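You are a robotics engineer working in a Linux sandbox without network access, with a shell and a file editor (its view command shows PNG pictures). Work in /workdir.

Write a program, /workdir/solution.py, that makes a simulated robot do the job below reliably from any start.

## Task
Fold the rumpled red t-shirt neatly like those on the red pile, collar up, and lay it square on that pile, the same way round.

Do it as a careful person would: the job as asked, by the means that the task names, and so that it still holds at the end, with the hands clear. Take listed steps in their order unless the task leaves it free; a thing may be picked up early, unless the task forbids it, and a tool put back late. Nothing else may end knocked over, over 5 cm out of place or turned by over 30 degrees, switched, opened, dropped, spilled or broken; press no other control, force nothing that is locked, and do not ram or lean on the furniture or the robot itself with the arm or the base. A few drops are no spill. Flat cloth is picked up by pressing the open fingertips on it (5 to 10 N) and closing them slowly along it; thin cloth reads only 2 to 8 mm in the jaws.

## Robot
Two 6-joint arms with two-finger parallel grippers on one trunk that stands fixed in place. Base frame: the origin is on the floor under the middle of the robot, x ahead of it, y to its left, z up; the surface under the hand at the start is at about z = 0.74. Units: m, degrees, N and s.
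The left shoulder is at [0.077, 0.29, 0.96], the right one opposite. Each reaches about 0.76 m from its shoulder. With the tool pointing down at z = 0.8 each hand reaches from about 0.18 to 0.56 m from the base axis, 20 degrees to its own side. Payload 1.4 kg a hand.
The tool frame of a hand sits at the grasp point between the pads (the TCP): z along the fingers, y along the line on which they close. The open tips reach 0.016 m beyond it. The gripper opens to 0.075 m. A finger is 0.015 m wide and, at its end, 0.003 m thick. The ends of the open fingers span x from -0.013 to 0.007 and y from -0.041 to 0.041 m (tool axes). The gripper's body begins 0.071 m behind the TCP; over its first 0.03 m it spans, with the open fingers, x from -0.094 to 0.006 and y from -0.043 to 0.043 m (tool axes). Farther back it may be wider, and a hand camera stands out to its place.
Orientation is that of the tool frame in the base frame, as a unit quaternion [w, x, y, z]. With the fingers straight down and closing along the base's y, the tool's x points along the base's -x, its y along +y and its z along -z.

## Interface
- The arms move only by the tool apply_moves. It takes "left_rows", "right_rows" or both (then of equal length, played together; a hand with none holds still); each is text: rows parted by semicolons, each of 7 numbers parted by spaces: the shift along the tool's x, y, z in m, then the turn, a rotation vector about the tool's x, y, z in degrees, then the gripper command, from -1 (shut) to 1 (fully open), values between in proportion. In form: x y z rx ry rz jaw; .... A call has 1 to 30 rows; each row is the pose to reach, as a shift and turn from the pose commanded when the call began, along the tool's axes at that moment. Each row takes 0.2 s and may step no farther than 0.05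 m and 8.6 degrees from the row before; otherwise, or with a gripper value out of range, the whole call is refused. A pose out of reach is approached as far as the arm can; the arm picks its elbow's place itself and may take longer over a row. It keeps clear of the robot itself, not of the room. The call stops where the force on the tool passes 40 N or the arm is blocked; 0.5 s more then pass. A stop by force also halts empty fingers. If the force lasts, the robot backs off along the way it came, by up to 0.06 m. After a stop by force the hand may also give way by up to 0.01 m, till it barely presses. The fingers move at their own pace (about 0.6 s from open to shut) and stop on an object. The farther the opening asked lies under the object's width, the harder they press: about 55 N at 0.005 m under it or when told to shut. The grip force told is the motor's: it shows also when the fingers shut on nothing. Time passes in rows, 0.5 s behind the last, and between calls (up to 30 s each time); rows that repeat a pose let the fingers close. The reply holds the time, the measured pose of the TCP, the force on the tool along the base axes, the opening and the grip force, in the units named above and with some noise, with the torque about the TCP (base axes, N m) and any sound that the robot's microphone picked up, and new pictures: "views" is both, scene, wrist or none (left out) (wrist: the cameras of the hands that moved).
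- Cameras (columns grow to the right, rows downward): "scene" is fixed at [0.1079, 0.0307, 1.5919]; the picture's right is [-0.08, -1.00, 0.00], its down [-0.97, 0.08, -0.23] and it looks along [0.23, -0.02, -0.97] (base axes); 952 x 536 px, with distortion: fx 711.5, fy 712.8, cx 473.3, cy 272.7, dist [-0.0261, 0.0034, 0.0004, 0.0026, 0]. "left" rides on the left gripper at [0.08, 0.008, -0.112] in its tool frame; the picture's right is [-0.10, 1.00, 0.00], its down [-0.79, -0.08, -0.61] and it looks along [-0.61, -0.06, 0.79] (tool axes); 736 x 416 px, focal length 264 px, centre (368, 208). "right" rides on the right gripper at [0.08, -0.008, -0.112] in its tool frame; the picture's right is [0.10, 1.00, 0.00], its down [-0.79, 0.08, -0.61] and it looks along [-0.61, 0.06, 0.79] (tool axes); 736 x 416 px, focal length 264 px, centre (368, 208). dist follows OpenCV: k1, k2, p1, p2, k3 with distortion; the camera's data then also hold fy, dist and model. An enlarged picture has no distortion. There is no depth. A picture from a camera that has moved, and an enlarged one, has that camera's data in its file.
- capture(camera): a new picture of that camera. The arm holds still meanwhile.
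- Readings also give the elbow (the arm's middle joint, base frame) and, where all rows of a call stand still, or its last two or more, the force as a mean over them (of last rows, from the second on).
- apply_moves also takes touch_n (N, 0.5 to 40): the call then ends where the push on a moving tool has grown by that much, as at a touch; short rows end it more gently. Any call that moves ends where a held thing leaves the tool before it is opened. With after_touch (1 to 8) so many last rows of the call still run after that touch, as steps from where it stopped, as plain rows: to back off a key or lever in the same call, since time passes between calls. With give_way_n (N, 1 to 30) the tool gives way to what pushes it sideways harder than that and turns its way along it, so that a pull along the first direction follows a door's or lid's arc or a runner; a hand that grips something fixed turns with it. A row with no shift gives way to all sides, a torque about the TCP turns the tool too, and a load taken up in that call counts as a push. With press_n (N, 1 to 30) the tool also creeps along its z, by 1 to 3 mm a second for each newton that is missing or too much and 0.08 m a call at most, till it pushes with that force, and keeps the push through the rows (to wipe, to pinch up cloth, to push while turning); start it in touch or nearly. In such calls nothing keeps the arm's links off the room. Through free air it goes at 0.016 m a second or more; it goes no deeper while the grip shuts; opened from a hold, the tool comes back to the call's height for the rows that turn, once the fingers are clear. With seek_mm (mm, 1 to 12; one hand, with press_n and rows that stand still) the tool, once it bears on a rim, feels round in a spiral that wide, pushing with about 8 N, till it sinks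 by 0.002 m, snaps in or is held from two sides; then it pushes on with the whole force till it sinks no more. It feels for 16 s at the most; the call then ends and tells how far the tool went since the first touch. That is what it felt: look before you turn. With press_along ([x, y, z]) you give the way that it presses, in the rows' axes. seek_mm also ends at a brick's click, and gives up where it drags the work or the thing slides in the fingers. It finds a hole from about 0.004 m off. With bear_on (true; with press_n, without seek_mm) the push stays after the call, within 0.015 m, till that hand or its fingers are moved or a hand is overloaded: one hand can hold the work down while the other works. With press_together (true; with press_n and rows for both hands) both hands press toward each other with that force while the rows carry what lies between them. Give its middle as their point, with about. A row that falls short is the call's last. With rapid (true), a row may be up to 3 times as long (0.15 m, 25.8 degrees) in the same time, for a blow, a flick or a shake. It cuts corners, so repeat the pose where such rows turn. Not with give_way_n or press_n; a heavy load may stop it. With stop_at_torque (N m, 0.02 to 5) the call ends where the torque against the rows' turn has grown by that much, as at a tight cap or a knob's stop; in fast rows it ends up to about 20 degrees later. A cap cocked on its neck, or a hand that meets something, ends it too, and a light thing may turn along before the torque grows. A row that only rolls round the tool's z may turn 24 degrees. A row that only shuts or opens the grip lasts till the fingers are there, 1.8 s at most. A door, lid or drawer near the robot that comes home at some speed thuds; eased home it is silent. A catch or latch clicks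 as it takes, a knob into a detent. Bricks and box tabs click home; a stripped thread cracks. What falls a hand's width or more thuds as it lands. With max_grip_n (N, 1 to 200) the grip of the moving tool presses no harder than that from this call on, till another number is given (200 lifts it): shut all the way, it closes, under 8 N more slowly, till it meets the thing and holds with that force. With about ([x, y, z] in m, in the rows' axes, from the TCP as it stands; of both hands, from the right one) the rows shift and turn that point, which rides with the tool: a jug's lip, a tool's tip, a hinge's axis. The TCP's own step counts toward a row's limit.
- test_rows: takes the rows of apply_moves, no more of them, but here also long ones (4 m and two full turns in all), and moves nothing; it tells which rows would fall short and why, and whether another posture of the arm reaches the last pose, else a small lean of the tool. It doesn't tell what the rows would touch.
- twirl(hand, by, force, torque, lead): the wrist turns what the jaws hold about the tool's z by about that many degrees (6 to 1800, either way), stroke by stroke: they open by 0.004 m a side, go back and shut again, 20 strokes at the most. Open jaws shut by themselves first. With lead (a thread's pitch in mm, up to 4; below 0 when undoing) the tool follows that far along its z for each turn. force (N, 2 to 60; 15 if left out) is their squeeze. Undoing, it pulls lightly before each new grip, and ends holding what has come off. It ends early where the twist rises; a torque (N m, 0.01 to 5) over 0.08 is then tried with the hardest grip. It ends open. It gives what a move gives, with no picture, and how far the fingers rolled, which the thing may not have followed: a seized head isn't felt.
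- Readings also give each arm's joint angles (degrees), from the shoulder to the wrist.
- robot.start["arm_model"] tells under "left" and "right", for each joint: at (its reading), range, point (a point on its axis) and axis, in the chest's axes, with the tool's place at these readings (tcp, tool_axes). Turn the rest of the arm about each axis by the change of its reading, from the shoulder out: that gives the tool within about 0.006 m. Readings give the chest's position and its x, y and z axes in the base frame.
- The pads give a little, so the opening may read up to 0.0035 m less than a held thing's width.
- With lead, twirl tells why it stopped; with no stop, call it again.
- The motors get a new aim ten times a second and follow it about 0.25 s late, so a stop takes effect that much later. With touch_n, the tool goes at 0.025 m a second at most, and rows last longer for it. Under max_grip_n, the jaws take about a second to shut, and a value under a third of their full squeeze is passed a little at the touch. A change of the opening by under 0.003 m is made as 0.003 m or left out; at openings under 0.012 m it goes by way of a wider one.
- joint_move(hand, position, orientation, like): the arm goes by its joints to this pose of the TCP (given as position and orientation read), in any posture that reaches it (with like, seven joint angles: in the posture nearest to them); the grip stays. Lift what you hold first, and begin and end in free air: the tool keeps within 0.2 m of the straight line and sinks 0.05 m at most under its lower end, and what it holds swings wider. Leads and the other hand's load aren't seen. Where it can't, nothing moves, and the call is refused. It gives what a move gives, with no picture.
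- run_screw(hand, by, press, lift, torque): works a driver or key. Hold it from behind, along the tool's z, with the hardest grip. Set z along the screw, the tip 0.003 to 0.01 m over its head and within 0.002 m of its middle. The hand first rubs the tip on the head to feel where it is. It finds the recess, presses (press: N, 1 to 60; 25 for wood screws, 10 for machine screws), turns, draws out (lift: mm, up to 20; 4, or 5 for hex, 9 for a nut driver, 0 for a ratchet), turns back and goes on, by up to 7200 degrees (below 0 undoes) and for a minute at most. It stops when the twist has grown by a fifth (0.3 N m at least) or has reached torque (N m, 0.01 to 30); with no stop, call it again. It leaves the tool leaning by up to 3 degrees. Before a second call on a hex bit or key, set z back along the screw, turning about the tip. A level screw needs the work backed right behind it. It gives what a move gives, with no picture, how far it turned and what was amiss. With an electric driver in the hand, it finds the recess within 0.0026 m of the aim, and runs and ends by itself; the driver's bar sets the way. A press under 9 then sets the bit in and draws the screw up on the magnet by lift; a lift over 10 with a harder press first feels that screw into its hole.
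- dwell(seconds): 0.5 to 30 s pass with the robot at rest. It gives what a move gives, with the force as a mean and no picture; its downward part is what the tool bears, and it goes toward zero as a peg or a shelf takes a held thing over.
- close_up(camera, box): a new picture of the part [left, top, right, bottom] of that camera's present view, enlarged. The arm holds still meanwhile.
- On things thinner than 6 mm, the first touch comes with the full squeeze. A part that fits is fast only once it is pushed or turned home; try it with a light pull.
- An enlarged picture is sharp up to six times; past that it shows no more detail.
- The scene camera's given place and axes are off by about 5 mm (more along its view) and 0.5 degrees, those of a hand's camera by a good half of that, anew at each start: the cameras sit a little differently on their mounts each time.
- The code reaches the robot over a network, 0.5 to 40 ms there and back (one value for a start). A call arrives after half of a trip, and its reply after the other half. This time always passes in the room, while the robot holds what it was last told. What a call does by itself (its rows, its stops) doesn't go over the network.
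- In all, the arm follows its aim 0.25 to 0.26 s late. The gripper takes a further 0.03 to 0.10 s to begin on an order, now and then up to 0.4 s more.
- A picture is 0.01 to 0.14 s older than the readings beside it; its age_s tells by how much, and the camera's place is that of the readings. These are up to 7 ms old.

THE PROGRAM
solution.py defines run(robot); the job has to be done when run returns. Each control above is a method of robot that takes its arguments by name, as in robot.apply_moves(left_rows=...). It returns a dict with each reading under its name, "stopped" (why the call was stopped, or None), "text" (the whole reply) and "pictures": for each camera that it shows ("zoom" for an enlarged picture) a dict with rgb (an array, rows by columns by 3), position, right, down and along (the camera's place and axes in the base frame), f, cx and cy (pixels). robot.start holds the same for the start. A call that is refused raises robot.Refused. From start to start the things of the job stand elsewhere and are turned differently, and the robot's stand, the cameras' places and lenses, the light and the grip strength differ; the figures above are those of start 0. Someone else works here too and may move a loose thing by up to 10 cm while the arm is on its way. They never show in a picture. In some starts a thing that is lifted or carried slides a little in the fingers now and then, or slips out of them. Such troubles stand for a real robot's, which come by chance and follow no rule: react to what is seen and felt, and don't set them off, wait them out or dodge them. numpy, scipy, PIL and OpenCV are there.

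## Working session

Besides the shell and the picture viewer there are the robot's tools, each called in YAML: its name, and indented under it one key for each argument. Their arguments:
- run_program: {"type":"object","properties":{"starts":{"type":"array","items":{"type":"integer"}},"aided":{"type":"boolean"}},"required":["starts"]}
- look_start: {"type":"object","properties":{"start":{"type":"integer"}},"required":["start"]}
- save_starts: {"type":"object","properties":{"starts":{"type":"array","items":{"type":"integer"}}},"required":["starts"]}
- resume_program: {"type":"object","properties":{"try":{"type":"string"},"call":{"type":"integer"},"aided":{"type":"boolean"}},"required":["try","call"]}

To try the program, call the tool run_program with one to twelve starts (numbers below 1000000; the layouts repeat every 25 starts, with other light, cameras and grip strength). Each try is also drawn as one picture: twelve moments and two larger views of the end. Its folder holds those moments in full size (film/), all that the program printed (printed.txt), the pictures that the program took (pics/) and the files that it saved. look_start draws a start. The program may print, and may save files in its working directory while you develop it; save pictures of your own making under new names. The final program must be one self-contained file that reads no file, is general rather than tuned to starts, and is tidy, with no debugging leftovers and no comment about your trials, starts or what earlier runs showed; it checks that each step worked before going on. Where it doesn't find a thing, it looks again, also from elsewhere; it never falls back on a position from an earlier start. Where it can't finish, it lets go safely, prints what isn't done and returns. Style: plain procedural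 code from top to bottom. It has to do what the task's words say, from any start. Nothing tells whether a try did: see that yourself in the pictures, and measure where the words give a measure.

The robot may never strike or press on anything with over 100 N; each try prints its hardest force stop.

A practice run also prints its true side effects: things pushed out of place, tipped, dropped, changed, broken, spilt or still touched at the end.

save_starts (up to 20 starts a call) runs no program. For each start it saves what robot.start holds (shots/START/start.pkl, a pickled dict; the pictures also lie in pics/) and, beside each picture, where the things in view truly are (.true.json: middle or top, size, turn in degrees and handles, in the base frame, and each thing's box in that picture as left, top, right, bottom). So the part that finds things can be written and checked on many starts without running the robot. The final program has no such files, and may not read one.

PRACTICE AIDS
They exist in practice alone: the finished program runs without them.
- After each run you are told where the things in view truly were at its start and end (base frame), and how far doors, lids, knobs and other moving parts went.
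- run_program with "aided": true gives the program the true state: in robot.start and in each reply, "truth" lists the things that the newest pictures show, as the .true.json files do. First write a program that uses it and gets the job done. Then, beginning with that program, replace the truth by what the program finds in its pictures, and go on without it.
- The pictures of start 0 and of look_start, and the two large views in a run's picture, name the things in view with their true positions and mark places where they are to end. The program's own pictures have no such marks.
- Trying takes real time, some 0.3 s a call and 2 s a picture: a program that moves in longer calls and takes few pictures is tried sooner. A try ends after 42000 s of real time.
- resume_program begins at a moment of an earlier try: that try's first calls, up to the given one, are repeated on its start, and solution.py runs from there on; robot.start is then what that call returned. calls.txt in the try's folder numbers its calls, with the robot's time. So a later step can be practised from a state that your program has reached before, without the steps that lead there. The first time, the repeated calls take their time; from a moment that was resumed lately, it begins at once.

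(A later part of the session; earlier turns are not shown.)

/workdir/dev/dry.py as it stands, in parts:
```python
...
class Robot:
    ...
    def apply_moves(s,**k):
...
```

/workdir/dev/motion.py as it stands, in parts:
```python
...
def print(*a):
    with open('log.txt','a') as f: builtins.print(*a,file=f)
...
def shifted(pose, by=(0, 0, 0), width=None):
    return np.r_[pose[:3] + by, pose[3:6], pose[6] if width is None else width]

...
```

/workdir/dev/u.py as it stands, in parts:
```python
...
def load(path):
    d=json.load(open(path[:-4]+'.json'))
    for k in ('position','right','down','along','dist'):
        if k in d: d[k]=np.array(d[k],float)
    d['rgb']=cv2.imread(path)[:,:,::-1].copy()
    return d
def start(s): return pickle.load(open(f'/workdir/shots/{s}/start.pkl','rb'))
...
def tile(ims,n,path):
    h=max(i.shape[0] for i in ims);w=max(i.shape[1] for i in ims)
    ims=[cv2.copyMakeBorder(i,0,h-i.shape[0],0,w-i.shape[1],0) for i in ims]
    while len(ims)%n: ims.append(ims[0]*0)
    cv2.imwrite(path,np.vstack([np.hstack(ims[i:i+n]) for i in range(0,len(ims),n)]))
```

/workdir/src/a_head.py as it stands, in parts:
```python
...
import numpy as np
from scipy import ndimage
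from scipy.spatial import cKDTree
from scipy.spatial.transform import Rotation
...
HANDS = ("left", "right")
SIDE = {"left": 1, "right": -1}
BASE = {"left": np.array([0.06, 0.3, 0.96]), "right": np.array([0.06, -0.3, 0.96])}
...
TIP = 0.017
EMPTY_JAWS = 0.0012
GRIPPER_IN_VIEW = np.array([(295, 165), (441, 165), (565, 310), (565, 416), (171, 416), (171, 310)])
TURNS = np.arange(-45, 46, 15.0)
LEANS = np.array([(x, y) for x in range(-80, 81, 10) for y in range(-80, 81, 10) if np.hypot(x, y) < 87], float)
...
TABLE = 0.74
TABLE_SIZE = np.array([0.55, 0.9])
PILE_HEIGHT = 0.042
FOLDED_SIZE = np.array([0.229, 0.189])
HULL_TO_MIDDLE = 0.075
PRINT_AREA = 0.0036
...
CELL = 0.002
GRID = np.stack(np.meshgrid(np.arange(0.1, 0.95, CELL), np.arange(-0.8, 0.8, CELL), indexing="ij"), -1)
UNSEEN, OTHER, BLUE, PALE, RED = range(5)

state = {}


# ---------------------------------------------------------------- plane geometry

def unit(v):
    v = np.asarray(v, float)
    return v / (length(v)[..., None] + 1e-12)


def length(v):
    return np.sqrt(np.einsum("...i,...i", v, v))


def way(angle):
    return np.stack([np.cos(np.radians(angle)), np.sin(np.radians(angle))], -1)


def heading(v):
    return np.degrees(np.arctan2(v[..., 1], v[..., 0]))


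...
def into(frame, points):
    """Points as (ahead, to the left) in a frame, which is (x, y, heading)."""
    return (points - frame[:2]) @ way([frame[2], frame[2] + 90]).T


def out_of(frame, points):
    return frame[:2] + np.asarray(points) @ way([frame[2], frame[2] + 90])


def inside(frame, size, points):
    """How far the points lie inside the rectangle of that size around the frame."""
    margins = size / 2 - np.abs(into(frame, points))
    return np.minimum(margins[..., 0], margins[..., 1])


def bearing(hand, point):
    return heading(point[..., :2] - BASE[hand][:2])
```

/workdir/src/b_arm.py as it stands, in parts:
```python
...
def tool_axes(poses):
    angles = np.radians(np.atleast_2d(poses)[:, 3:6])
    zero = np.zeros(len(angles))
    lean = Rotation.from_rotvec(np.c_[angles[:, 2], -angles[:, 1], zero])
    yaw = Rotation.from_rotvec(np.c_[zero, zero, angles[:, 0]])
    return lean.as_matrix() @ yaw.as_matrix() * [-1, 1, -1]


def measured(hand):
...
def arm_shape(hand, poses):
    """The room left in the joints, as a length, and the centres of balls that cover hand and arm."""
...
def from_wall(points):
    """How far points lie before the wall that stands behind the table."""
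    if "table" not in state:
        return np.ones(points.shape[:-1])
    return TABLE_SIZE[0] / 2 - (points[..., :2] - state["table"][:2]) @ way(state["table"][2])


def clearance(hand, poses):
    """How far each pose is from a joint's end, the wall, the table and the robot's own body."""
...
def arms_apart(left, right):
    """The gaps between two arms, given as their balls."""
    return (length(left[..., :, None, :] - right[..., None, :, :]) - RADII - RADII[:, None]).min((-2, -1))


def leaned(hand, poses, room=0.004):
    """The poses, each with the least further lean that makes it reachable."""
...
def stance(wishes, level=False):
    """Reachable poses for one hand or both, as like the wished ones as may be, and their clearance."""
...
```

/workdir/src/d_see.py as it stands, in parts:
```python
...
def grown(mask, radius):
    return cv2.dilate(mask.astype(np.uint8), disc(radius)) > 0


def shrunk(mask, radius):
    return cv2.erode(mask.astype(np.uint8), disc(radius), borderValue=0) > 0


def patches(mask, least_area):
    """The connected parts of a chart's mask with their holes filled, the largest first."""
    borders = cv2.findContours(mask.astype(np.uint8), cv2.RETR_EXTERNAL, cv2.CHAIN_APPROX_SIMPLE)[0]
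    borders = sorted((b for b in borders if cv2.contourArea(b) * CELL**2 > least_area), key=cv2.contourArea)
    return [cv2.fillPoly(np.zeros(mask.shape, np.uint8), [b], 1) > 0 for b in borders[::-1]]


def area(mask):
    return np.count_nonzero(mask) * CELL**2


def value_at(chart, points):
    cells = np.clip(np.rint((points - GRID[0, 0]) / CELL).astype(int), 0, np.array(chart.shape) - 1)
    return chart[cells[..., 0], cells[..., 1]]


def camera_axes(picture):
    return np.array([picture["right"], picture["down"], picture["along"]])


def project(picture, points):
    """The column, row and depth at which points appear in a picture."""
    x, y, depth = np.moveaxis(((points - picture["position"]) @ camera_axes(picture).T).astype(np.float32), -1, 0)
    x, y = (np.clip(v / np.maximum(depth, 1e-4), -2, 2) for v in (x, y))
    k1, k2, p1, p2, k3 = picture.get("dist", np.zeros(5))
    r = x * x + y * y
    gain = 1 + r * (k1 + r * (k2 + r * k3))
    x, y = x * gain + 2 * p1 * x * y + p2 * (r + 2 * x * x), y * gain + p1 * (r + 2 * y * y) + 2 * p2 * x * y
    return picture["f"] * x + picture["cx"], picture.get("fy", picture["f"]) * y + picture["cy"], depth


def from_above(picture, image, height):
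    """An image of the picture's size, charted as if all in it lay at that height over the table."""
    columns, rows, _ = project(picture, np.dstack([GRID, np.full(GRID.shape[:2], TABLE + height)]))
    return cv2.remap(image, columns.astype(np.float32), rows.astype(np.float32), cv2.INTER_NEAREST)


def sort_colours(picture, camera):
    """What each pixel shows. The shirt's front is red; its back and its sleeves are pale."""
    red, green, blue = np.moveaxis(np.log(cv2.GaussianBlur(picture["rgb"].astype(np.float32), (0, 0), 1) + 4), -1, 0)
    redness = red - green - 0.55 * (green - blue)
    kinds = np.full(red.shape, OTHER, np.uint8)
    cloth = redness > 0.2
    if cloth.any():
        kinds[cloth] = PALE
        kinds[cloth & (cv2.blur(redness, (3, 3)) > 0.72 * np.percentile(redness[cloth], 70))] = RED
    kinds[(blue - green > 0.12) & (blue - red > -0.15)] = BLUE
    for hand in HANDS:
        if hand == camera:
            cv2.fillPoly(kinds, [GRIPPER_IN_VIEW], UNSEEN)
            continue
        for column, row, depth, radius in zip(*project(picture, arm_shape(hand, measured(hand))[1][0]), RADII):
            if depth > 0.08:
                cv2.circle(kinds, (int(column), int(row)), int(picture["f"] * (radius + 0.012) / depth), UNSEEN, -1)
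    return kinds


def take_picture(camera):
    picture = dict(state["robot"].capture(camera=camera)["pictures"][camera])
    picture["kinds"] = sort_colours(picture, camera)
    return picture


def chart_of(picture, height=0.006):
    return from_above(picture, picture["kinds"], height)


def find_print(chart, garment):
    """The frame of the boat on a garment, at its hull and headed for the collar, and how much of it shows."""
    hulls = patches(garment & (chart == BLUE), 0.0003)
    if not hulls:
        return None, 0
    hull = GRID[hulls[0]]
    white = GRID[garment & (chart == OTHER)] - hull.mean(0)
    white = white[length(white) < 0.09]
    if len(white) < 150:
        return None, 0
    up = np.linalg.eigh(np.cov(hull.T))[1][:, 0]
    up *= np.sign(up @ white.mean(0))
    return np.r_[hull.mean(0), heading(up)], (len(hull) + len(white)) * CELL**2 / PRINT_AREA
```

View /workdir/pics/a.png

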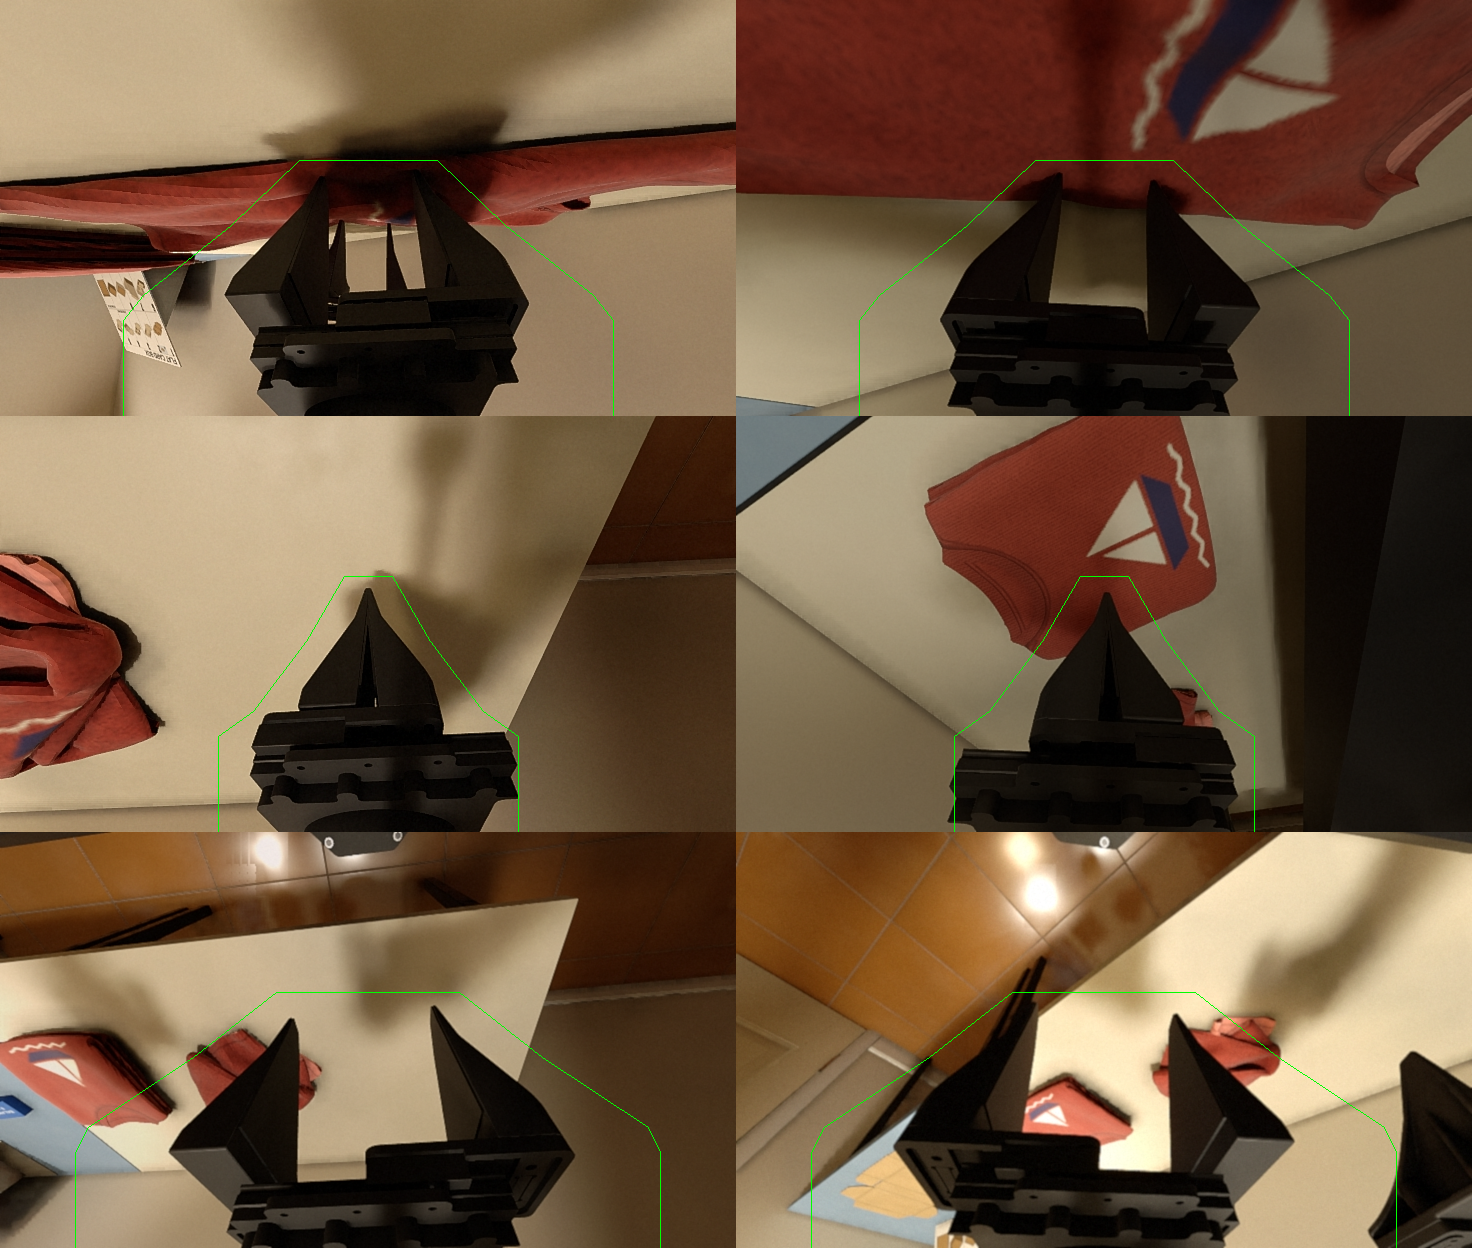

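```bash
cd /workdir; python3 - <<'E'
import re
s=open('src/a_head.py').read()
s=s.replace("GRIPPER_IN_VIEW = np.array([(295, 165), (441, 165), (565, 310), (565, 416), (171, 416), (171, 310)])\n",
'PARKS = {"left": (0.2, 0.56), "right": (0.14, -0.58)}\n')
s=s.replace("HULL_TO_MIDDLE = 0.075","HULL_TO_MIDDLE = 0.08").replace("from scipy import ndimage\n","")
s=s.replace("state = {}\n",'''state = {}
import os, re, time, pickle  # dbg
np.set_printoptions(precision=3, suppress=True, linewidth=200)  # dbg
T0 = time.time()  # dbg
def dbg(*a): print(f"[{time.time()-T0:.0f}|{state['reply'].get('time_s')}]", *a, file=open("log.txt", "a"))  # dbg
def which(): return int(re.search(r"start(\\d+)", os.getcwd()).group(1))  # dbg
def keep(name, **k): state["kept"] = state.get("kept", 0) + 1; pickle.dump(dict(k, state={a: b for a, b in state.items() if a != "robot"}), open(f"k{state['kept']:02d}_{name}.pkl", "wb"))  # dbg
''')
open('src/a_head.py','w').write(s)
s=open('src/b_arm.py').read()
s=s.replace('''    """How far points lie before the wall that stands behind the table."""
    if "table" not in state:
        return np.ones(points.shape[:-1])
''','''    """How far points lie before the wall behind the table. Till the table is found, the arms stay near."""
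    if "table" not in state:
        return 0.62 - points[..., 0]
''')
open('src/b_arm.py','w').write(s)
s=open('src/d_see.py').read()
s=s.replace('''    cloth = redness > 0.2
''','''    cloth = redness > 0.2 + np.maximum(green - blue - 0.4, 0) + 0.5 * np.maximum(3.4 - red, 0)
''').replace("kinds[(blue - green > 0.12) & (blue - red > -0.15)] = BLUE","kinds[blue - green > 0.03] = BLUE")
s=s.replace("cv2.fillPoly(kinds, [GRIPPER_IN_VIEW], UNSEEN)","kinds[behind_gripper(*np.indices(kinds.shape)[::-1], state[\"reply\"][hand + \"_width\"]) > 0] = UNSEEN")
s=s.replace('''def sort_colours(''','''def behind_gripper(column, row, opening):
    """By how many pixels a place in a hand's picture lies within the outline of its own gripper."""
    halves = np.array([-150, 14, 52, 90, 160]) + opening * np.array([-900, 950, 1350, 1700, 700])
    return np.minimum(np.interp(row, [0, 160, 225, 285, 310], halves) - np.abs(column - 368), row - 160)


def sort_colours(''')
s=s[:s.index("def find_print")]
s+='''def overlook(hand, frame, size):
    """A pose from which the hand's camera sees a rectangle on the table, from as nearly above it as it can."""
    place, view, focal = state["mounts"][hand]
    leans = LEANS[length(LEANS) < 65]
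    yaws = bearing(hand, frame) + np.arange(-105, 106, 15)
    poses = np.array([(0, 0, 0, yaw, *lean, 0) for yaw in yaws for lean in leans])
    axes = tool_axes(poses)
    marks = out_of(frame, [size * (i, j) for i in np.linspace(-0.5, 0.5, 5) for j in np.linspace(-0.5, 0.5, 5)])
    found = []
    for back, height in ((0, 0.42), (0.07, 0.42), (0.14, 0.4), (0.21, 0.38)):
        eye = np.r_[out_of(frame, [-back, 0]), TABLE + height]
        x, y, depth = np.moveaxis((np.c_[marks, np.full(len(marks), TABLE + 0.04)] - eye) @ axes @ view.T, -1, 0)
        column, row = 368 + focal * x / np.maximum(depth, 0.01), 208 + focal * y / np.maximum(depth, 0.01)
        free = np.min([-behind_gripper(column, row, 0), row, 416 - row, 350 - np.abs(column - 368)], (0, 2))
        poses[:, :3] = eye - axes @ place
        cost = np.maximum(22 - free, 0) / 5 + np.maximum(0.015 - clearance(hand, poses), 0) * 2000 + back * 15
        cost += length(poses[:, 4:6]) / 60 + np.abs(poses[:, 3] - state[hand][3]) / 200
        found.append((cost.min(), poses[cost.argmin()].copy()))
    return min(found, key=lambda f: f[0])[1]


def edges(mask, seen):
    """The (row, column) places along a mask's edge where both sides are seen, and the way outward at each."""
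    soft = cv2.GaussianBlur(mask.astype(np.float32), (0, 0), 1.2)
    at = np.nonzero((soft > 0.5) & ~shrunk(soft > 0.5, 1) & shrunk(seen, 5))
    outward = -unit(np.stack([slope[at] for slope in np.gradient(soft)], -1))
    return np.stack(at, -1) + outward / 2, outward


def corrected(picture, tip, error):
    """A hand's picture with its camera turned about the fingertips and shifted."""
    turn = Rotation.from_rotvec(error[3:]).as_matrix()
    axes = {name: turn @ picture[name] for name in ("right", "down", "along")}
    return dict(picture, position=tip + turn @ (picture["position"] - tip) + error[:3], **axes)


def landing(picture, pixels):
    """Where the rays through (row, column) places meet cloth that lies on the table."""
    slopes = (pixels[:, ::-1] - [picture["cx"], picture["cy"]]) / picture["f"]
    rays = np.c_[slopes, np.ones(len(slopes))] @ camera_axes(picture)
    return picture["position"][:2] + rays[:, :2] * (picture["position"][2] - TABLE - 0.006) / np.maximum(-rays[:, 2:], 0.01)


def register(hand, picture, chart):
    """Fits the cloth's edges in a hand's picture to the chart: the hand's error, and the share of edges that fit."""
    cells, normals = edges(chart >= PALE, chart != UNSEEN)
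    marks = GRID[0, 0] + cells * CELL
    pixels, outward = edges(picture["kinds"] >= PALE, picture["kinds"] != UNSEEN)
    tip, eye = measured(hand)[:3], picture["position"]
    spots = landing(picture, pixels)
    steep = length(spots - eye[:2]) < 2.5 * (eye[2] - TABLE)
    chosen = np.flatnonzero(steep & (inside(state["pile"], FOLDED_SIZE, spots) < -0.06))[::2]
    expected, spread = np.r_[-state["offset"], 0, 0, 0, 0], np.array([state["doubt"]] * 2 + [0.004] + [0.05] * 3)
    if len(chosen) < 30 or len(marks) < 30:
        return expected, 0
    pixels, outward, error = pixels[chosen], outward[chosen], expected
    tree = cKDTree(np.c_[marks, 0.02 * normals])
    for gate in np.geomspace(0.03, 0.004, 14):
        spots = landing(corrected(picture, tip, error), pixels)
        steps = landing(corrected(picture, tip, error), pixels + outward) - spots
        nearest = tree.query(np.c_[spots, 0.02 * unit(steps)])[1]
        normal, miss = normals[nearest], spots - marks[nearest]
        charted = value_at(chart, spots) != UNSEEN
        slant = np.abs((normal * (spots - eye[:2])).sum(1)) / (eye[2] - TABLE)
        weight = charted * np.sqrt(np.minimum(length(steps), 0.002) / 0.01) / (0.0015 + 0.004 * slant + 0.01 * length(spots - tip[:2]))
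        weight /= 1 + (length(miss) / gate) ** 2
        moved = [landing(corrected(picture, tip, error + 1e-4 * e), pixels) - spots for e in np.eye(6)]
        slopes = (np.array(moved) * normal).sum(-1).T / 1e-4
        system = np.vstack([slopes * weight[:, None], np.diag(1 / spread)])
        wanted = np.r_[-(miss * normal).sum(1) * weight, (expected - error) / spread]
        error = error + np.linalg.lstsq(system, wanted, rcond=None)[0]
    return error, np.count_nonzero(charted & (length(miss) < 0.005 + 0.006 * slant)) / max(np.count_nonzero(charted), 30)

'''
open('src/d_see.py','w').write(s)
E
cat > src/c_move.py <<'E'

# ---------------------------------------------------------------- moving

def play(paths):
    """Sends the hands along their paths, a pose a row. Tells whether they got to the end."""
    for first in range(0, len(next(iter(paths.values()))), 30):
        rows = {}
        for hand, path in paths.items():
            part = np.vstack([state[hand], path[first:first + 30]])
            axes = tool_axes(part)
            tcp = part[:, :3] - TIP * axes[:, :, 2]
            turn = np.degrees(Rotation.from_matrix(axes[0].T @ axes).as_rotvec())
            numbers = np.c_[(tcp - tcp[0]) @ axes[0], turn, np.clip(part[:, 6] / 0.0375 - 1, -1, 1)]
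            rows[hand + "_rows"] = ";".join(" ".join(f"{v:.5f}" for v in row) for row in numbers[1:])
        reply = state["reply"] = state["robot"].apply_moves(**rows)
        cut_short = reply["stopped"] or "out of reach" in reply["text"]
        for hand, path in paths.items():
            end = path[first:first + 30][-1]
            state[hand] = np.r_[measured(hand)[:6], state[hand][6]] if cut_short else end
        dbg("   ", *[f"|{h[0]} {measured(h)[:3]} {measured(h)[3:6].round()} e={((measured(h) - state[h])[:3] * 1000).round()} F={reply[h + '_contact_force']} w={reply[h + '_width']}" for h in paths], [l for l in reply["text"].split("\n") if l and not l.startswith(("time_s", "left_", "right_", "chest", "left joints", "right joints"))] or "")  # dbg
        if cut_short:
            return False
    return True


def move(*legs):
    """Each leg maps hands to their next poses, and may give a shorter "step" for a row."""
    paths = {hand: [state[hand]] for hand in HANDS if any(hand in leg for leg in legs)}
    for leg in legs:
        ways = {hand: leg.get(hand, path[-1]) - path[-1] for hand, path in paths.items()}
        count = int(max(max(length(w[:3]) / leg.get("step", 0.044), length(w[3:6]) / 7.5) for w in ways.values()) + 0.99) or 1
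        for hand, path in paths.items():
            path.extend(leaned(hand, path[-1] + np.outer(np.arange(1, count + 1) / count, ways[hand])))
    turns = [Rotation.from_matrix(tool_axes(path)) for path in paths.values()]
    parts = (np.degrees(np.max([(t[:-1].inv() * t[1:]).magnitude() for t in turns], 0)) // 8.3 + 1).astype(int)
    times = np.concatenate([k + np.arange(1, n + 1) / n for k, n in enumerate(parts)])
    for hand, path in paths.items():
        paths[hand] = np.stack([np.interp(times, np.arange(len(path)), column) for column in np.transpose(path)], 1)
    for hand, path in paths.items():  # dbg
        if clearance(hand, path).min() < 0: dbg("!! tight", hand, path[clearance(hand, path).argmin()], clearance(hand, path).min().round(3))  # dbg
    gap = arms_apart(*[arm_shape(h, paths.get(h, state[h]))[1] for h in HANDS])  # dbg
    if gap.min() < 0.003: dbg("!! arms", gap.min().round(3), gap.argmin(), len(gap))  # dbg
    return play(paths)


def pose_at(point, height, yaw, opening=0.0, lean=(0, 0)):
    """A pose over a place on the charts, which lie a little off from where the hands reckon they are."""
    return np.r_[point + state["offset"], TABLE + height, yaw, lean, opening]


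def raised(poses, by, opening=None):
    return {hand: np.r_[p[:2], p[2] + by, p[3:6], p[6] if opening is None else opening] for hand, p in poses.items()}


def present(hands=HANDS):
    return {hand: state[hand] for hand in hands}


def travel(goals, first=()):
    """Swings empty hands round their shoulders to the goals, clear above all that lies on the table."""
    legs = [{} for _ in range(5)]
    for hand, goal in goals.items():
        ends = np.array([first[-1].get(hand, state[hand]) if first else state[hand], goal])
        radii, angles = length(ends[:, :2] - BASE[hand][:2]), bearing(hand, ends)
        far = length(ends[1, :2] - ends[0, :2]) > 0.06
        for leg, share, least in zip(legs, (0, 0.25, 0.5, 0.75, 1), (0.085, 0.125, 0.125, 0.125, 0.085)):
            blend = np.array([1 - share, share])
            pose = blend @ ends
            pose[:2] = BASE[hand][:2] + blend @ radii * way(blend @ angles)
            pose[2] = max(pose[2], TABLE + least * far)
            leg[hand] = pose
    return move(*first, *legs, goals)


def park(first=()):
    """Takes both arms out of the scene camera's view of the table."""
    goals = {}
    for hand in HANDS:
        place = np.array(PARKS[hand])
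        if length(state[hand][:2] - place) > 0.02:
            roll = np.clip(state[hand][3] - bearing(hand, place), -70, 70)
            goals[hand] = np.r_[place, TABLE + 0.22, bearing(hand, place) + roll, 0, 0, 0.035]
    if goals and not travel(goals, first):
        for hand in goals:
            travel({hand: goals[hand]})
    for hand in goals:
        if length((measured(hand) - state[hand])[:6] / [1, 1, 1, 300, 300, 300]) > 0.007:
            dbg("!! resync", hand, measured(hand) - state[hand])  # dbg
            state[hand] = np.r_[measured(hand)[:6], state[hand][6]]


def let_go(hands=HANDS):
    """Opens the fingers a little where they are, draws them out of the cloth and parks the arms."""
    park([raised(present(hands), by, 0.028) for by in (0.003, 0.006, 0.05)])


def holds(hand):
    return state[hand][6] == 0 and EMPTY_JAWS < state["reply"][hand + "_width"] < 0.02


def pinch(goals):
    """Presses the open fingertips on the cloth at the goals and shuts them along it."""
    if not move(raised(goals, 0.02), dict(raised(goals, -0.001), step=0.0055)):
        return
    for _ in range(5):
        pushes = {h: state["reply"][h + "_contact_force"][2] + 1500 * (measured(h) - state[h])[2] for h in goals}
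        light = [hand for hand in goals if pushes[hand] < 9]
        if not light or not move(raised(present(light), -0.003)):
            break
    shut = raised(present(goals), -0.001, 0)
    for pose in shut.values():
        pose[:2] -= 0.002 * way(pose[3])
    move(shut, shut, raised(shut, 0.002))
    if any(state["reply"][hand + "_width"] > 0.009 for hand in goals):
        move(present(goals))


def tauten(most):
    """Draws the hands apart till the cloth between them holds them back, and gives their distance."""
    while True:
        across = (state["left"] - state["right"])[:3]
        span = length((measured("left") - measured("right"))[:3])
        if length(across) - span > 0.009 or length(across) > most:
            return span
        if not move({hand: state[hand] + np.r_[SIDE[hand] * 0.01 * unit(across), 0, 0, 0, 0] for hand in HANDS}):
            return span

E
cat > src/e_find.py <<'E'

# ---------------------------------------------------------------- the pile and the table

def find_print(chart, garment):
    """The frame of the boat on a garment, at its hull and headed for the collar, and how much of it shows."""
    hulls = patches(garment & (chart == BLUE), 0.0003)
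    if not hulls:
        return None, 0
    hull = GRID[hulls[0]]
    white = GRID[garment & (chart == OTHER)] - hull.mean(0)
    white = white[length(white) < 0.09]
    if len(white) < 150:
        return None, 0
    up = np.linalg.eigh(np.cov(hull.T))[1][:, 0]
    up *= np.sign(up @ white.mean(0))
    return np.r_[hull.mean(0), heading(up)], (len(hull) + len(white)) * CELL**2 / PRINT_AREA


def find_pile(picture):
    """The frame of the pile's top shirt as a picture shows it, or None."""
    chart = chart_of(picture, PILE_HEIGHT)
    near = length(GRID - state["pile"][:2]) < 0.22 if "pile" in state else True
    for patch in patches((chart >= PALE) & near, 0.012):
        boat, shown = find_print(chart, patch)
        if shown > 0.75 and area(patch) < 0.055:
            return np.r_[out_of(boat, [HULL_TO_MIDDLE, 0]), boat[2]]
    return None


def feel_for_pile():
    """Looks at the pile's print from just above it, and gives its middle as the hands reckon places."""
    pile = state["pile"]
    middle = pile[:2] + state["offset"]
    for _ in range(3):
        wish = np.r_[middle - 0.035 * way(pile[2]), TABLE + PILE_HEIGHT + 0.045, pile[2], 0, 0, 0]
        travel(stance({"right": wish})[0])
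        chart = chart_of(take_picture("right"), PILE_HEIGHT)
        hulls = patches((chart == BLUE) & (length(GRID - middle + HULL_TO_MIDDLE * way(pile[2])) < 0.1), 0.0002)
        if not hulls:
            break
        guess, middle = middle, GRID[hulls[0]].mean(0) + HULL_TO_MIDDLE * way(pile[2])
        dbg("pile felt", guess, middle, area(hulls[0]), (chart[grown(hulls[0], 2)] == UNSEEN).any())  # dbg
        if not (chart[grown(hulls[0], 2)] == UNSEEN).any():
            break
    return middle


def search_pile(scene):
    """Looks with the hands' cameras at places beside the shirt that the scene camera misses."""
    chart = chart_of(scene)
    cloth = patches(chart >= PALE, 0.012)
    centre = GRID[cloth[0] if cloth else chart != UNSEEN].mean(0)
    places = [centre + reach * way(angle) for angle, reach in ((-90, 0.3), (0, 0), (-45, 0.3), (90, 0.3), (45, 0.3))]
    for place in sorted(places, key=lambda p: (chart[length(GRID - p) < 0.16] != UNSEEN).all()):
        hand = "left" if place[1] > 0.1 else "right"
        travel({hand: overlook(hand, np.r_[place, bearing(hand, place)], np.array([0.26, 0.3]))})
        pile = find_pile(take_picture(hand))
        dbg("search", place, pile)  # dbg
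        if pile is not None:
            return pile
        park()
    return None


def find_table(scene, guess):
    """Fits the table's outline, which is brighter than what surrounds it, near a guess."""
    bright = np.log(cv2.GaussianBlur(scene["rgb"].astype(np.float32), (0, 0), 1.5)[..., :2].mean(-1) + 20)
    chart = chart_of(scene, 0)
    usable = shrunk((chart != UNSEEN) & (chart != RED), 6) & (GRID[..., 0] > 0.195)
    slopes = np.stack(np.gradient(from_above(scene, bright, 0)), -1)
    usable &= length(slopes) > 0.008
    places, slopes = GRID[usable], slopes[usable] / np.maximum(length(slopes[usable]), 0.03)[:, None]
    shifts = np.arange(-0.14, 0.14, 0.004)
    found = []
    for angle in guess[2] + np.arange(-9, 9.1, 0.5):
        frame = np.r_[guess[:2], angle]
        at, rise = into(frame, places), slopes @ way([angle, angle + 90]).T
        score, shift = 0, np.zeros(2)
        for axis in (0, 1):
            votes = -60 * np.abs(shifts[1:] - 0.002)
            for side in (1, -1):
                weights = np.maximum(-side * rise[:, axis] - np.abs(rise[:, 1 - axis]), 0)
                weights *= np.abs(at[:, 1 - axis]) < TABLE_SIZE[1 - axis] / 2
                counts = np.histogram(at[:, axis] - side * TABLE_SIZE[axis] / 2, shifts, weights=weights)[0]
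                votes = votes + np.convolve(counts, [0.25, 0.5, 0.25], "same")
            score, shift[axis] = score + votes.max(), shifts[votes.argmax()] + 0.002
        found.append((score, np.r_[out_of(frame, shift), angle]))
    return max(found, key=lambda f: f[0])[1]


def survey():
    """Finds the pile and the table that it lies on."""
    park()
    scene = take_picture("scene")
    pile = seen_from_above = find_pile(scene)
    if pile is None:
        pile = search_pile(scene)
    if pile is None:
        return False
    state["pile"] = pile
    state["table"] = find_table(scene, np.r_[out_of(pile, PILE_TO_TABLE_MIDDLE), pile[2]])
    if seen_from_above is None:
        pile[2] = state["table"][2]
        pile[:2] = feel_for_pile()
    in_view = from_above(scene, np.ones(scene["kinds"].shape, np.uint8), 0)
    state["in view"] = CELL * (cv2.distanceTransform(in_view, cv2.DIST_L2, 3) - cv2.distanceTransform(1 - in_view, cv2.DIST_L2, 3))
    dbg("pile", pile, "table", state["table"], into(state["table"], pile[:2]))  # dbg
    return True


# ---------------------------------------------------------------- the shirt

def chart_beside_pile(picture):
    """A chart of the table in which the pile, and what it hides, counts as unseen."""
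    chart, eye = chart_of(picture), picture["position"]
    for height in (0, PILE_HEIGHT):
        on_sight_line = GRID + (eye[:2] - GRID) * height / (eye[2] - TABLE)
        chart[inside(state["pile"], FOLDED_SIZE, on_sight_line) > -0.012] = UNSEEN
    return chart


def look():
    """Charts the shirt with the arms out of the way. A hand's camera adds what the scene camera misses."""
    park()
    scene = take_picture("scene")
    pile = find_pile(scene)
    if pile is not None:
        state["pile"] = pile
    chart = chart_beside_pile(scene)
    on_table = inside(state["table"], TABLE_SIZE, GRID)
    for looks in range(3):
        found = patches(grown(shrunk((chart >= BLUE) & (on_table > -0.02), 1), 1) & grown(chart >= PALE, 8), 0.012)
        hidden = (chart == UNSEEN) & (on_table > 0.01) & (inside(state["pile"], FOLDED_SIZE, GRID) < -0.05)
        missing = GRID[hidden & grown(found[0], 2)] if found else GRID[shrunk(hidden, 25) & (GRID[..., 0] > 0.2)]
        if len(missing) < 50 or looks == 2:
            break
        place = missing[length(missing - missing[0]) < 0.35].mean(0)
        hand = "left" if place[1] > 0 else "right"
        travel({hand: overlook(hand, np.r_[place, bearing(hand, place)], np.array([0.22, 0.22]))})
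        picture = take_picture(hand)
        error, fit = register(hand, picture, chart)
        dbg("filled in", hand, place, error[:3], np.degrees(error[3:]).round(1), round(fit, 2))  # dbg
        chart = np.where(chart == UNSEEN, chart_beside_pile(corrected(picture, measured(hand)[:3], error)), chart)
    keep("look", chart=chart, mask=found[0] if found else None)  # dbg
    return describe(chart, found[0]) if found else None


def section(places, axis, at):
    """Where places begin and end along the line on which the coordinate of that axis has this value."""
    on_line = places[np.abs(places[:, axis] - at) < 0.003, 1 - axis]
    return np.array([on_line.min() - 0.001, on_line.max() + 0.001]) if len(on_line) else np.zeros(2)


def describe(chart, mask):
    """The shirt's outline and pale parts. Where its front shows, also its frame: the hull, the way to the neck."""
    pale = [GRID[patch] for patch in patches(grown(shrunk(mask & (chart == PALE), 2), 2), 0.0002)]
    shirt = {"chart": chart, "mask": mask, "points": GRID[mask], "pale": pale, "frame": None, "neck": None}
    boat, shown = find_print(chart, mask)
    if shown < 0.55:
        return shirt
    necks = [part for part in pale if length(into(boat, part.mean(0)) - [0.16, 0]) < 0.05 and len(part) < 1000]
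    if necks:
        shirt["neck"] = necks[0].mean(0)
        shirt["pale"] = [part for part in pale if part is not necks[0]]
    return dict(shirt, frame=boat)


def straightened(shirt, stations):
    """A frame along the middle of the shirt's outline at these distances ahead of the hull, and the shirt in it."""
    frame = shirt["frame"]
    for _ in range(2):
        places = into(frame, shirt["points"])
        slope, aside = np.polyfit(stations, [section(places, 0, at).mean() for at in stations], 1)
        frame = np.r_[out_of(frame, [0, aside]), frame[2] + np.degrees(np.arctan(slope))]
    return frame, into(frame, shirt["points"])

E
sed -i 's/^PILE_HEIGHT = 0.042/PILE_TO_TABLE_MIDDLE = (0.06, 0.3)\nPILE_HEIGHT = 0.042/' src/a_head.py
cat > /tmp/pre.py <<'E'
import sys,time; sys.path.insert(0,'/workdir/dev')
from u import *
import os; os.makedirs('/tmp/w_start0',exist_ok=True); os.chdir('/tmp/w_start0')
for f in sorted(glob.glob('/workdir/src/?_*.py')): exec(compile(open(f).read(),f,'exec'))
def dbg(*a): print(*a)
PAL=np.array([(0,0,0),(200,200,200),(255,0,0),(150,170,255),(0,0,170)],np.uint8)
def parked():
    r={}
    for h in HANDS:
        p=np.r_[PARKS[h],0.96,bearing(h,np.array(PARKS[h])),0,0,0.035]; q=Rotation.from_matrix(tool_axes(p)[0]).as_quat()
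        r.update({h+'_position':p[:3],h+'_orientation':np.roll(q,1),h+'_width':0.035}); state[h]=p
    state['reply']=r
def pic(f,cam='scene'):
    p=load(f); p['kinds']=sort_colours(p,cam); return p
def px(p): return (int((p[1]-GRID[0,0,1])/CELL),int((p[0]-GRID[0,0,0])/CELL))
E
cat > /tmp/a.py <<'E'
exec(open('/tmp/pre.py').read())
parked(); ims=[]
fs=sorted(glob.glob('/workdir/runs/022_*/pics/0[123]?_scene.png'))+[f'/workdir/runs/{r}_start100/pics/051_scene.png' for r in ('030','037','039')]
for f in fs:
    state.pop('pile',0); p=pic(f); pile=find_pile(p)
    state['pile']=pile if pile is not None else np.array([.335,-.305,0])
    state['table']=find_table(p,np.r_[out_of(state['pile'],PILE_TO_TABLE_MIDDLE),state['pile'][2]])
    ch=chart_beside_pile(p); m=patches(ch>=PALE,0.012)[0]; s=describe(ch,m)
    print(f[14:],'pile',pile,'table',state['table'],'area',round(area(m),3),'boat',s['frame'],round(find_print(ch,m)[1],2))
    fr,pl=straightened(s,np.arange(-0.17,-0.02,0.02))
    print('   fr',fr,'neck',None if s['neck'] is None else into(fr,s['neck']),'pale',[(len(q),into(fr,q.mean(0))) for q in s['pale']])
    print('   w',np.array([np.ptp(section(pl,0,a)) for a in np.arange(-0.22,0.19,0.03)]),'len',[section(pl,1,t) for t in (-.13,-.085,-.055,0,.085,.13)])
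    im=PAL[ch].copy(); cv2.polylines(im,[np.array([px(out_of(state['table'],TABLE_SIZE*k/2)) for k in ((1,1),(1,-1),(-1,-1),(-1,1))])],True,(0,255,0),2)
    ims.append(cv2.resize(im[::-1,::-1][100:,130:-130],None,fx=.7,fy=.7))
tile(ims,5,'/workdir/pics/a.png')
E
python3 /tmp/a.py
```

```text
022_start100/pics/015_scene.png pile [ 0.338 -0.296  2.789] table [0.397 0.005 1.289] area 0.101 boat [ 0.378  0.035 61.447] 0.84
   fr [ 0.397  0.024 62.118] neck [0.144 0.021] pale [(1939, array([ 0.08 , -0.142])), (1892, array([0.076, 0.191])), (258, array([-0.082, -0.109])), (94, array([ 0.154, -0.074]))]
   w [0.013 0.11  0.156 0.188 0.219 0.245 0.257 0.277 0.362 0.413 0.449 0.38  0.267 0.12 ] len [array([-0.061,  0.134]), array([-0.148,  0.158]), array([-0.184,  0.163]), array([-0.209,  0.186]), array([-0.15 ,  0.169]), array([-0.051,  0.147])]
022_start100/pics/026_scene.png pile [ 0.338 -0.296  2.752] table [0.397 0.005 1.252] area 0.115 boat [ 0.53   0.103 -2.334] 0.96
   fr [ 0.529  0.085 -3.501] neck None pale [(1699, array([0.028, 0.206])), (1607, array([ 0.033, -0.167]))]
   w [0.295 0.313 0.319 0.319 0.321 0.323 0.325 0.439 0.457 0.463 0.313 0.    0.    0.   ] len [array([-0.227,  0.082]), array([-0.232,  0.085]), array([-0.238,  0.089]), array([-0.245,  0.086]), array([-0.252,  0.085]), array([-0.253,  0.084])]
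022_start100/pics/038_scene.png pile [ 0.338 -0.296  2.814] table [0.397 0.005 1.314] area 0.137 boat [0.432 0.092 1.115] 1.02
   fr [ 0.432  0.095 -0.485] neck [0.153 0.009] pale [(1934, array([0.08, 0.17])), (1858, array([ 0.088, -0.154]))]
   w [0.304 0.306 0.314 0.316 0.32  0.32  0.32  0.32  0.386 0.398 0.398 0.388 0.342 0.182] len [array([-0.23 ,  0.152]), array([-0.234,  0.168]), array([-0.237,  0.178]), array([-0.239,  0.181]), array([-0.236,  0.18 ]), array([-0.238,  0.156])]
022_start125/pics/015_scene.png pile [ 0.325 -0.299  1.501] table [ 0.387 -0.004 -0.499] area 0.106 boat [ 0.383  0.021 65.986] 0.99
   fr [ 0.392  0.017 61.564] neck [0.154 0.029] pale [(2499, array([0.077, 0.186])), (2291, array([ 0.081, -0.149]))]
   w [0.059 0.107 0.144 0.179 0.211 0.236 0.26  0.28  0.384 0.425 0.462 0.404 0.275 0.18 ] len [array([-0.043,  0.145]), array([-0.14 ,  0.167]), array([-0.181,  0.175]), array([-0.227,  0.192]), array([-0.138,  0.184]), array([-0.042,  0.146])]
022_start125/pics/027_scene.png pile [ 0.325 -0.299  1.587] table [ 0.391 -0.003  0.087] area 0.128 boat [0.502 0.092 0.344] 0.98
   fr [ 0.502  0.091 -0.203] neck None pale [(2048, array([0.067, 0.186])), (1901, array([ 0.052, -0.175]))]
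   w [0.308 0.31  0.31  0.312 0.316 0.32  0.324 0.366 0.432 0.458 0.444 0.352 0.108 0.   ] len [array([-0.239,  0.111]), array([-0.243,  0.129]), array([-0.243,  0.133]), array([-0.243,  0.121]), array([-0.237,  0.131]), array([-0.239,  0.121])]
022_start125/pics/036_scene.png pile [ 0.325 -0.299  1.732] table [ 0.39  -0.003 -0.268] area 0.137 boat [ 0.426  0.091 -1.136] 0.99
   fr [ 0.426  0.089 -0.476] neck [0.154 0.004] pale [(1875, array([ 0.08 , -0.162])), (1499, array([0.094, 0.164]))]
   w [0.314 0.306 0.318 0.32  0.326 0.328 0.326 0.328 0.374 0.382 0.392 0.39  0.344 0.198] len [array([-0.232,  0.152]), array([-0.234,  0.168]), array([-0.232,  0.186]), array([-0.235,  0.179]), array([-0.233,  0.181]), array([-0.236,  0.16 ])]
022_start150/pics/015_scene.png pile None table [0.408 0.085 0.5  ] area 0.117 boat [ 0.39   0.007 64.54 ] 0.98
   fr [ 0.417 -0.    71.371] neck [0.156 0.013] pale [(2718, array([0.092, 0.199])), (2268, array([ 0.045, -0.15 ]))]
   w [0.051 0.147 0.197 0.223 0.245 0.262 0.281 0.342 0.418 0.44  0.432 0.413 0.314 0.202] len [array([-0.03 ,  0.125]), array([-0.182,  0.152]), array([-0.192,  0.169]), array([-0.21 ,  0.181]), array([-0.193,  0.191]), array([-0.096,  0.176])]
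022_start150/pics/026_scene.png pile [ 0.344 -0.3    1.994] table [ 0.412  0.084 -0.506] area 0.131 boat [ 0.525  0.074 -1.228] 1.01
   fr [ 0.525  0.073 -0.238] neck [0.133 0.014] pale [(2128, array([ 0.079, -0.169])), (1066, array([0.072, 0.163]))]
   w [0.312 0.312 0.314 0.314 0.318 0.318 0.322 0.322 0.384 0.39  0.4   0.394 0.254 0.   ] len [array([-0.233,  0.137]), array([-0.238,  0.146]), array([-0.24 ,  0.158]), array([-0.24 ,  0.158]), array([-0.234,  0.154]), array([-0.233,  0.141])]
022_start150/pics/035_scene.png pile [ 0.344 -0.299  2.294] table [0.409 0.085 0.294] area 0.133 boat [0.447 0.105 1.477] 1.03
   fr [0.447 0.105 3.   ] neck [0.153 0.006] pale [(1961, array([ 0.086, -0.166])), (330, array([0.091, 0.142]))]
   w [0.319 0.321 0.325 0.325 0.327 0.329 0.329 0.327 0.335 0.361 0.368 0.348 0.3   0.198] len [array([-0.24 ,  0.149]), array([-0.237,  0.168]), array([-0.234,  0.181]), array([-0.231,  0.18 ]), array([-0.228,  0.18 ]), array([-0.228,  0.163])]
022_start175/pics/015_scene.png pile [ 0.338 -0.29   1.883] table [ 0.398 -0.003 -0.117] area 0.107 boat [ 0.395  0.035 62.556] 0.91
   fr [ 0.399  0.033 61.79 ] neck [0.158 0.008] pale [(2545, array([0.078, 0.182])), (1605, array([ 0.076, -0.156])), (203, array([-0.094, -0.104]))]
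   w [0.07  0.116 0.15  0.181 0.216 0.232 0.252 0.278 0.372 0.423 0.453 0.388 0.309 0.184] len [array([-0.026,  0.146]), array([-0.141,  0.167]), array([-0.182,  0.18 ]), array([-0.226,  0.195]), array([-0.144,  0.175]), array([-0.037,  0.158])]
022_start175/pics/027_scene.png pile [ 0.338 -0.291  1.795] table [ 0.399 -0.003  0.295] area 0.123 boat [0.521 0.115 5.253] 0.74
   fr [0.522 0.111 4.181] neck None pale [(2174, array([0.068, 0.182])), (1501, array([ 0.038, -0.164]))]
   w [0.307 0.307 0.299 0.301 0.309 0.313 0.315 0.353 0.421 0.437 0.375 0.285 0.09  0.   ] len [array([-0.235,  0.084]), array([-0.238,  0.106]), array([-0.24 ,  0.124]), array([-0.242,  0.118]), array([-0.239,  0.146]), array([-0.24 ,  0.137])]
022_start175/pics/036_scene.png pile [ 0.338 -0.29   1.777] table [ 0.399 -0.003  0.277] area 0.133 boat [ 0.431  0.09  -4.635] 0.81
   fr [ 0.431  0.09  -1.802] neck [0.151 0.005] pale [(1807, array([0.079, 0.167])), (1764, array([ 0.076, -0.156]))]
   w [0.308 0.31  0.3   0.31  0.314 0.312 0.318 0.32  0.404 0.382 0.382 0.378 0.324 0.184] len [array([-0.222,  0.148]), array([-0.226,  0.164]), array([-0.227,  0.183]), array([-0.229,  0.178]), array([-0.233,  0.175]), array([-0.239,  0.158])]
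030_start100/pics/051_scene.png pile [ 0.338 -0.296  2.782] table [0.397 0.005 1.282] area 0.076 boat [ 0.441  0.09  53.727] 1.0
   fr [ 0.438  0.092 61.199] neck [ 0.155 -0.017] pale []
   w [0.162 0.165 0.168 0.172 0.176 0.178 0.181 0.183 0.181 0.18  0.182 0.181 0.178 0.179] len [array([0., 0.]), array([-0.246,  0.175]), array([-0.255,  0.187]), array([-0.25 ,  0.182]), array([-0.217,  0.109]), array([0., 0.])]
037_start100/pics/051_scene.png pile [ 0.502  0.134 52.956] table [ 0.25   0.267 55.456] area 0.033 boat [ 0.262 -0.31   2.934] 1.05
   fr [ 0.262 -0.309  3.388] neck None pale []
   w [0.    0.    0.    0.    0.    0.    0.    0.179 0.18  0.182 0.16  0.144 0.126 0.106] len [array([0., 0.]), array([-0.024,  0.064]), array([-0.031,  0.112]), array([-0.031,  0.187]), array([-0.022,  0.182]), array([0., 0.])]
039_start100/pics/051_scene.png pile [ 0.338 -0.296  2.628] table [0.398 0.005 1.128] area 0.069 boat [ 0.443  0.039 47.064] 0.98
   fr [ 0.428  0.053 52.409] neck [ 0.152 -0.022] pale []
   w [0.152 0.16  0.16  0.166 0.168 0.171 0.174 0.173 0.169 0.166 0.166 0.165 0.158 0.152] len [array([0., 0.]), array([-0.101,  0.18 ]), array([-0.251,  0.185]), array([-0.245,  0.18 ]), array([-0.129,  0.001]), array([0., 0.])]
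```

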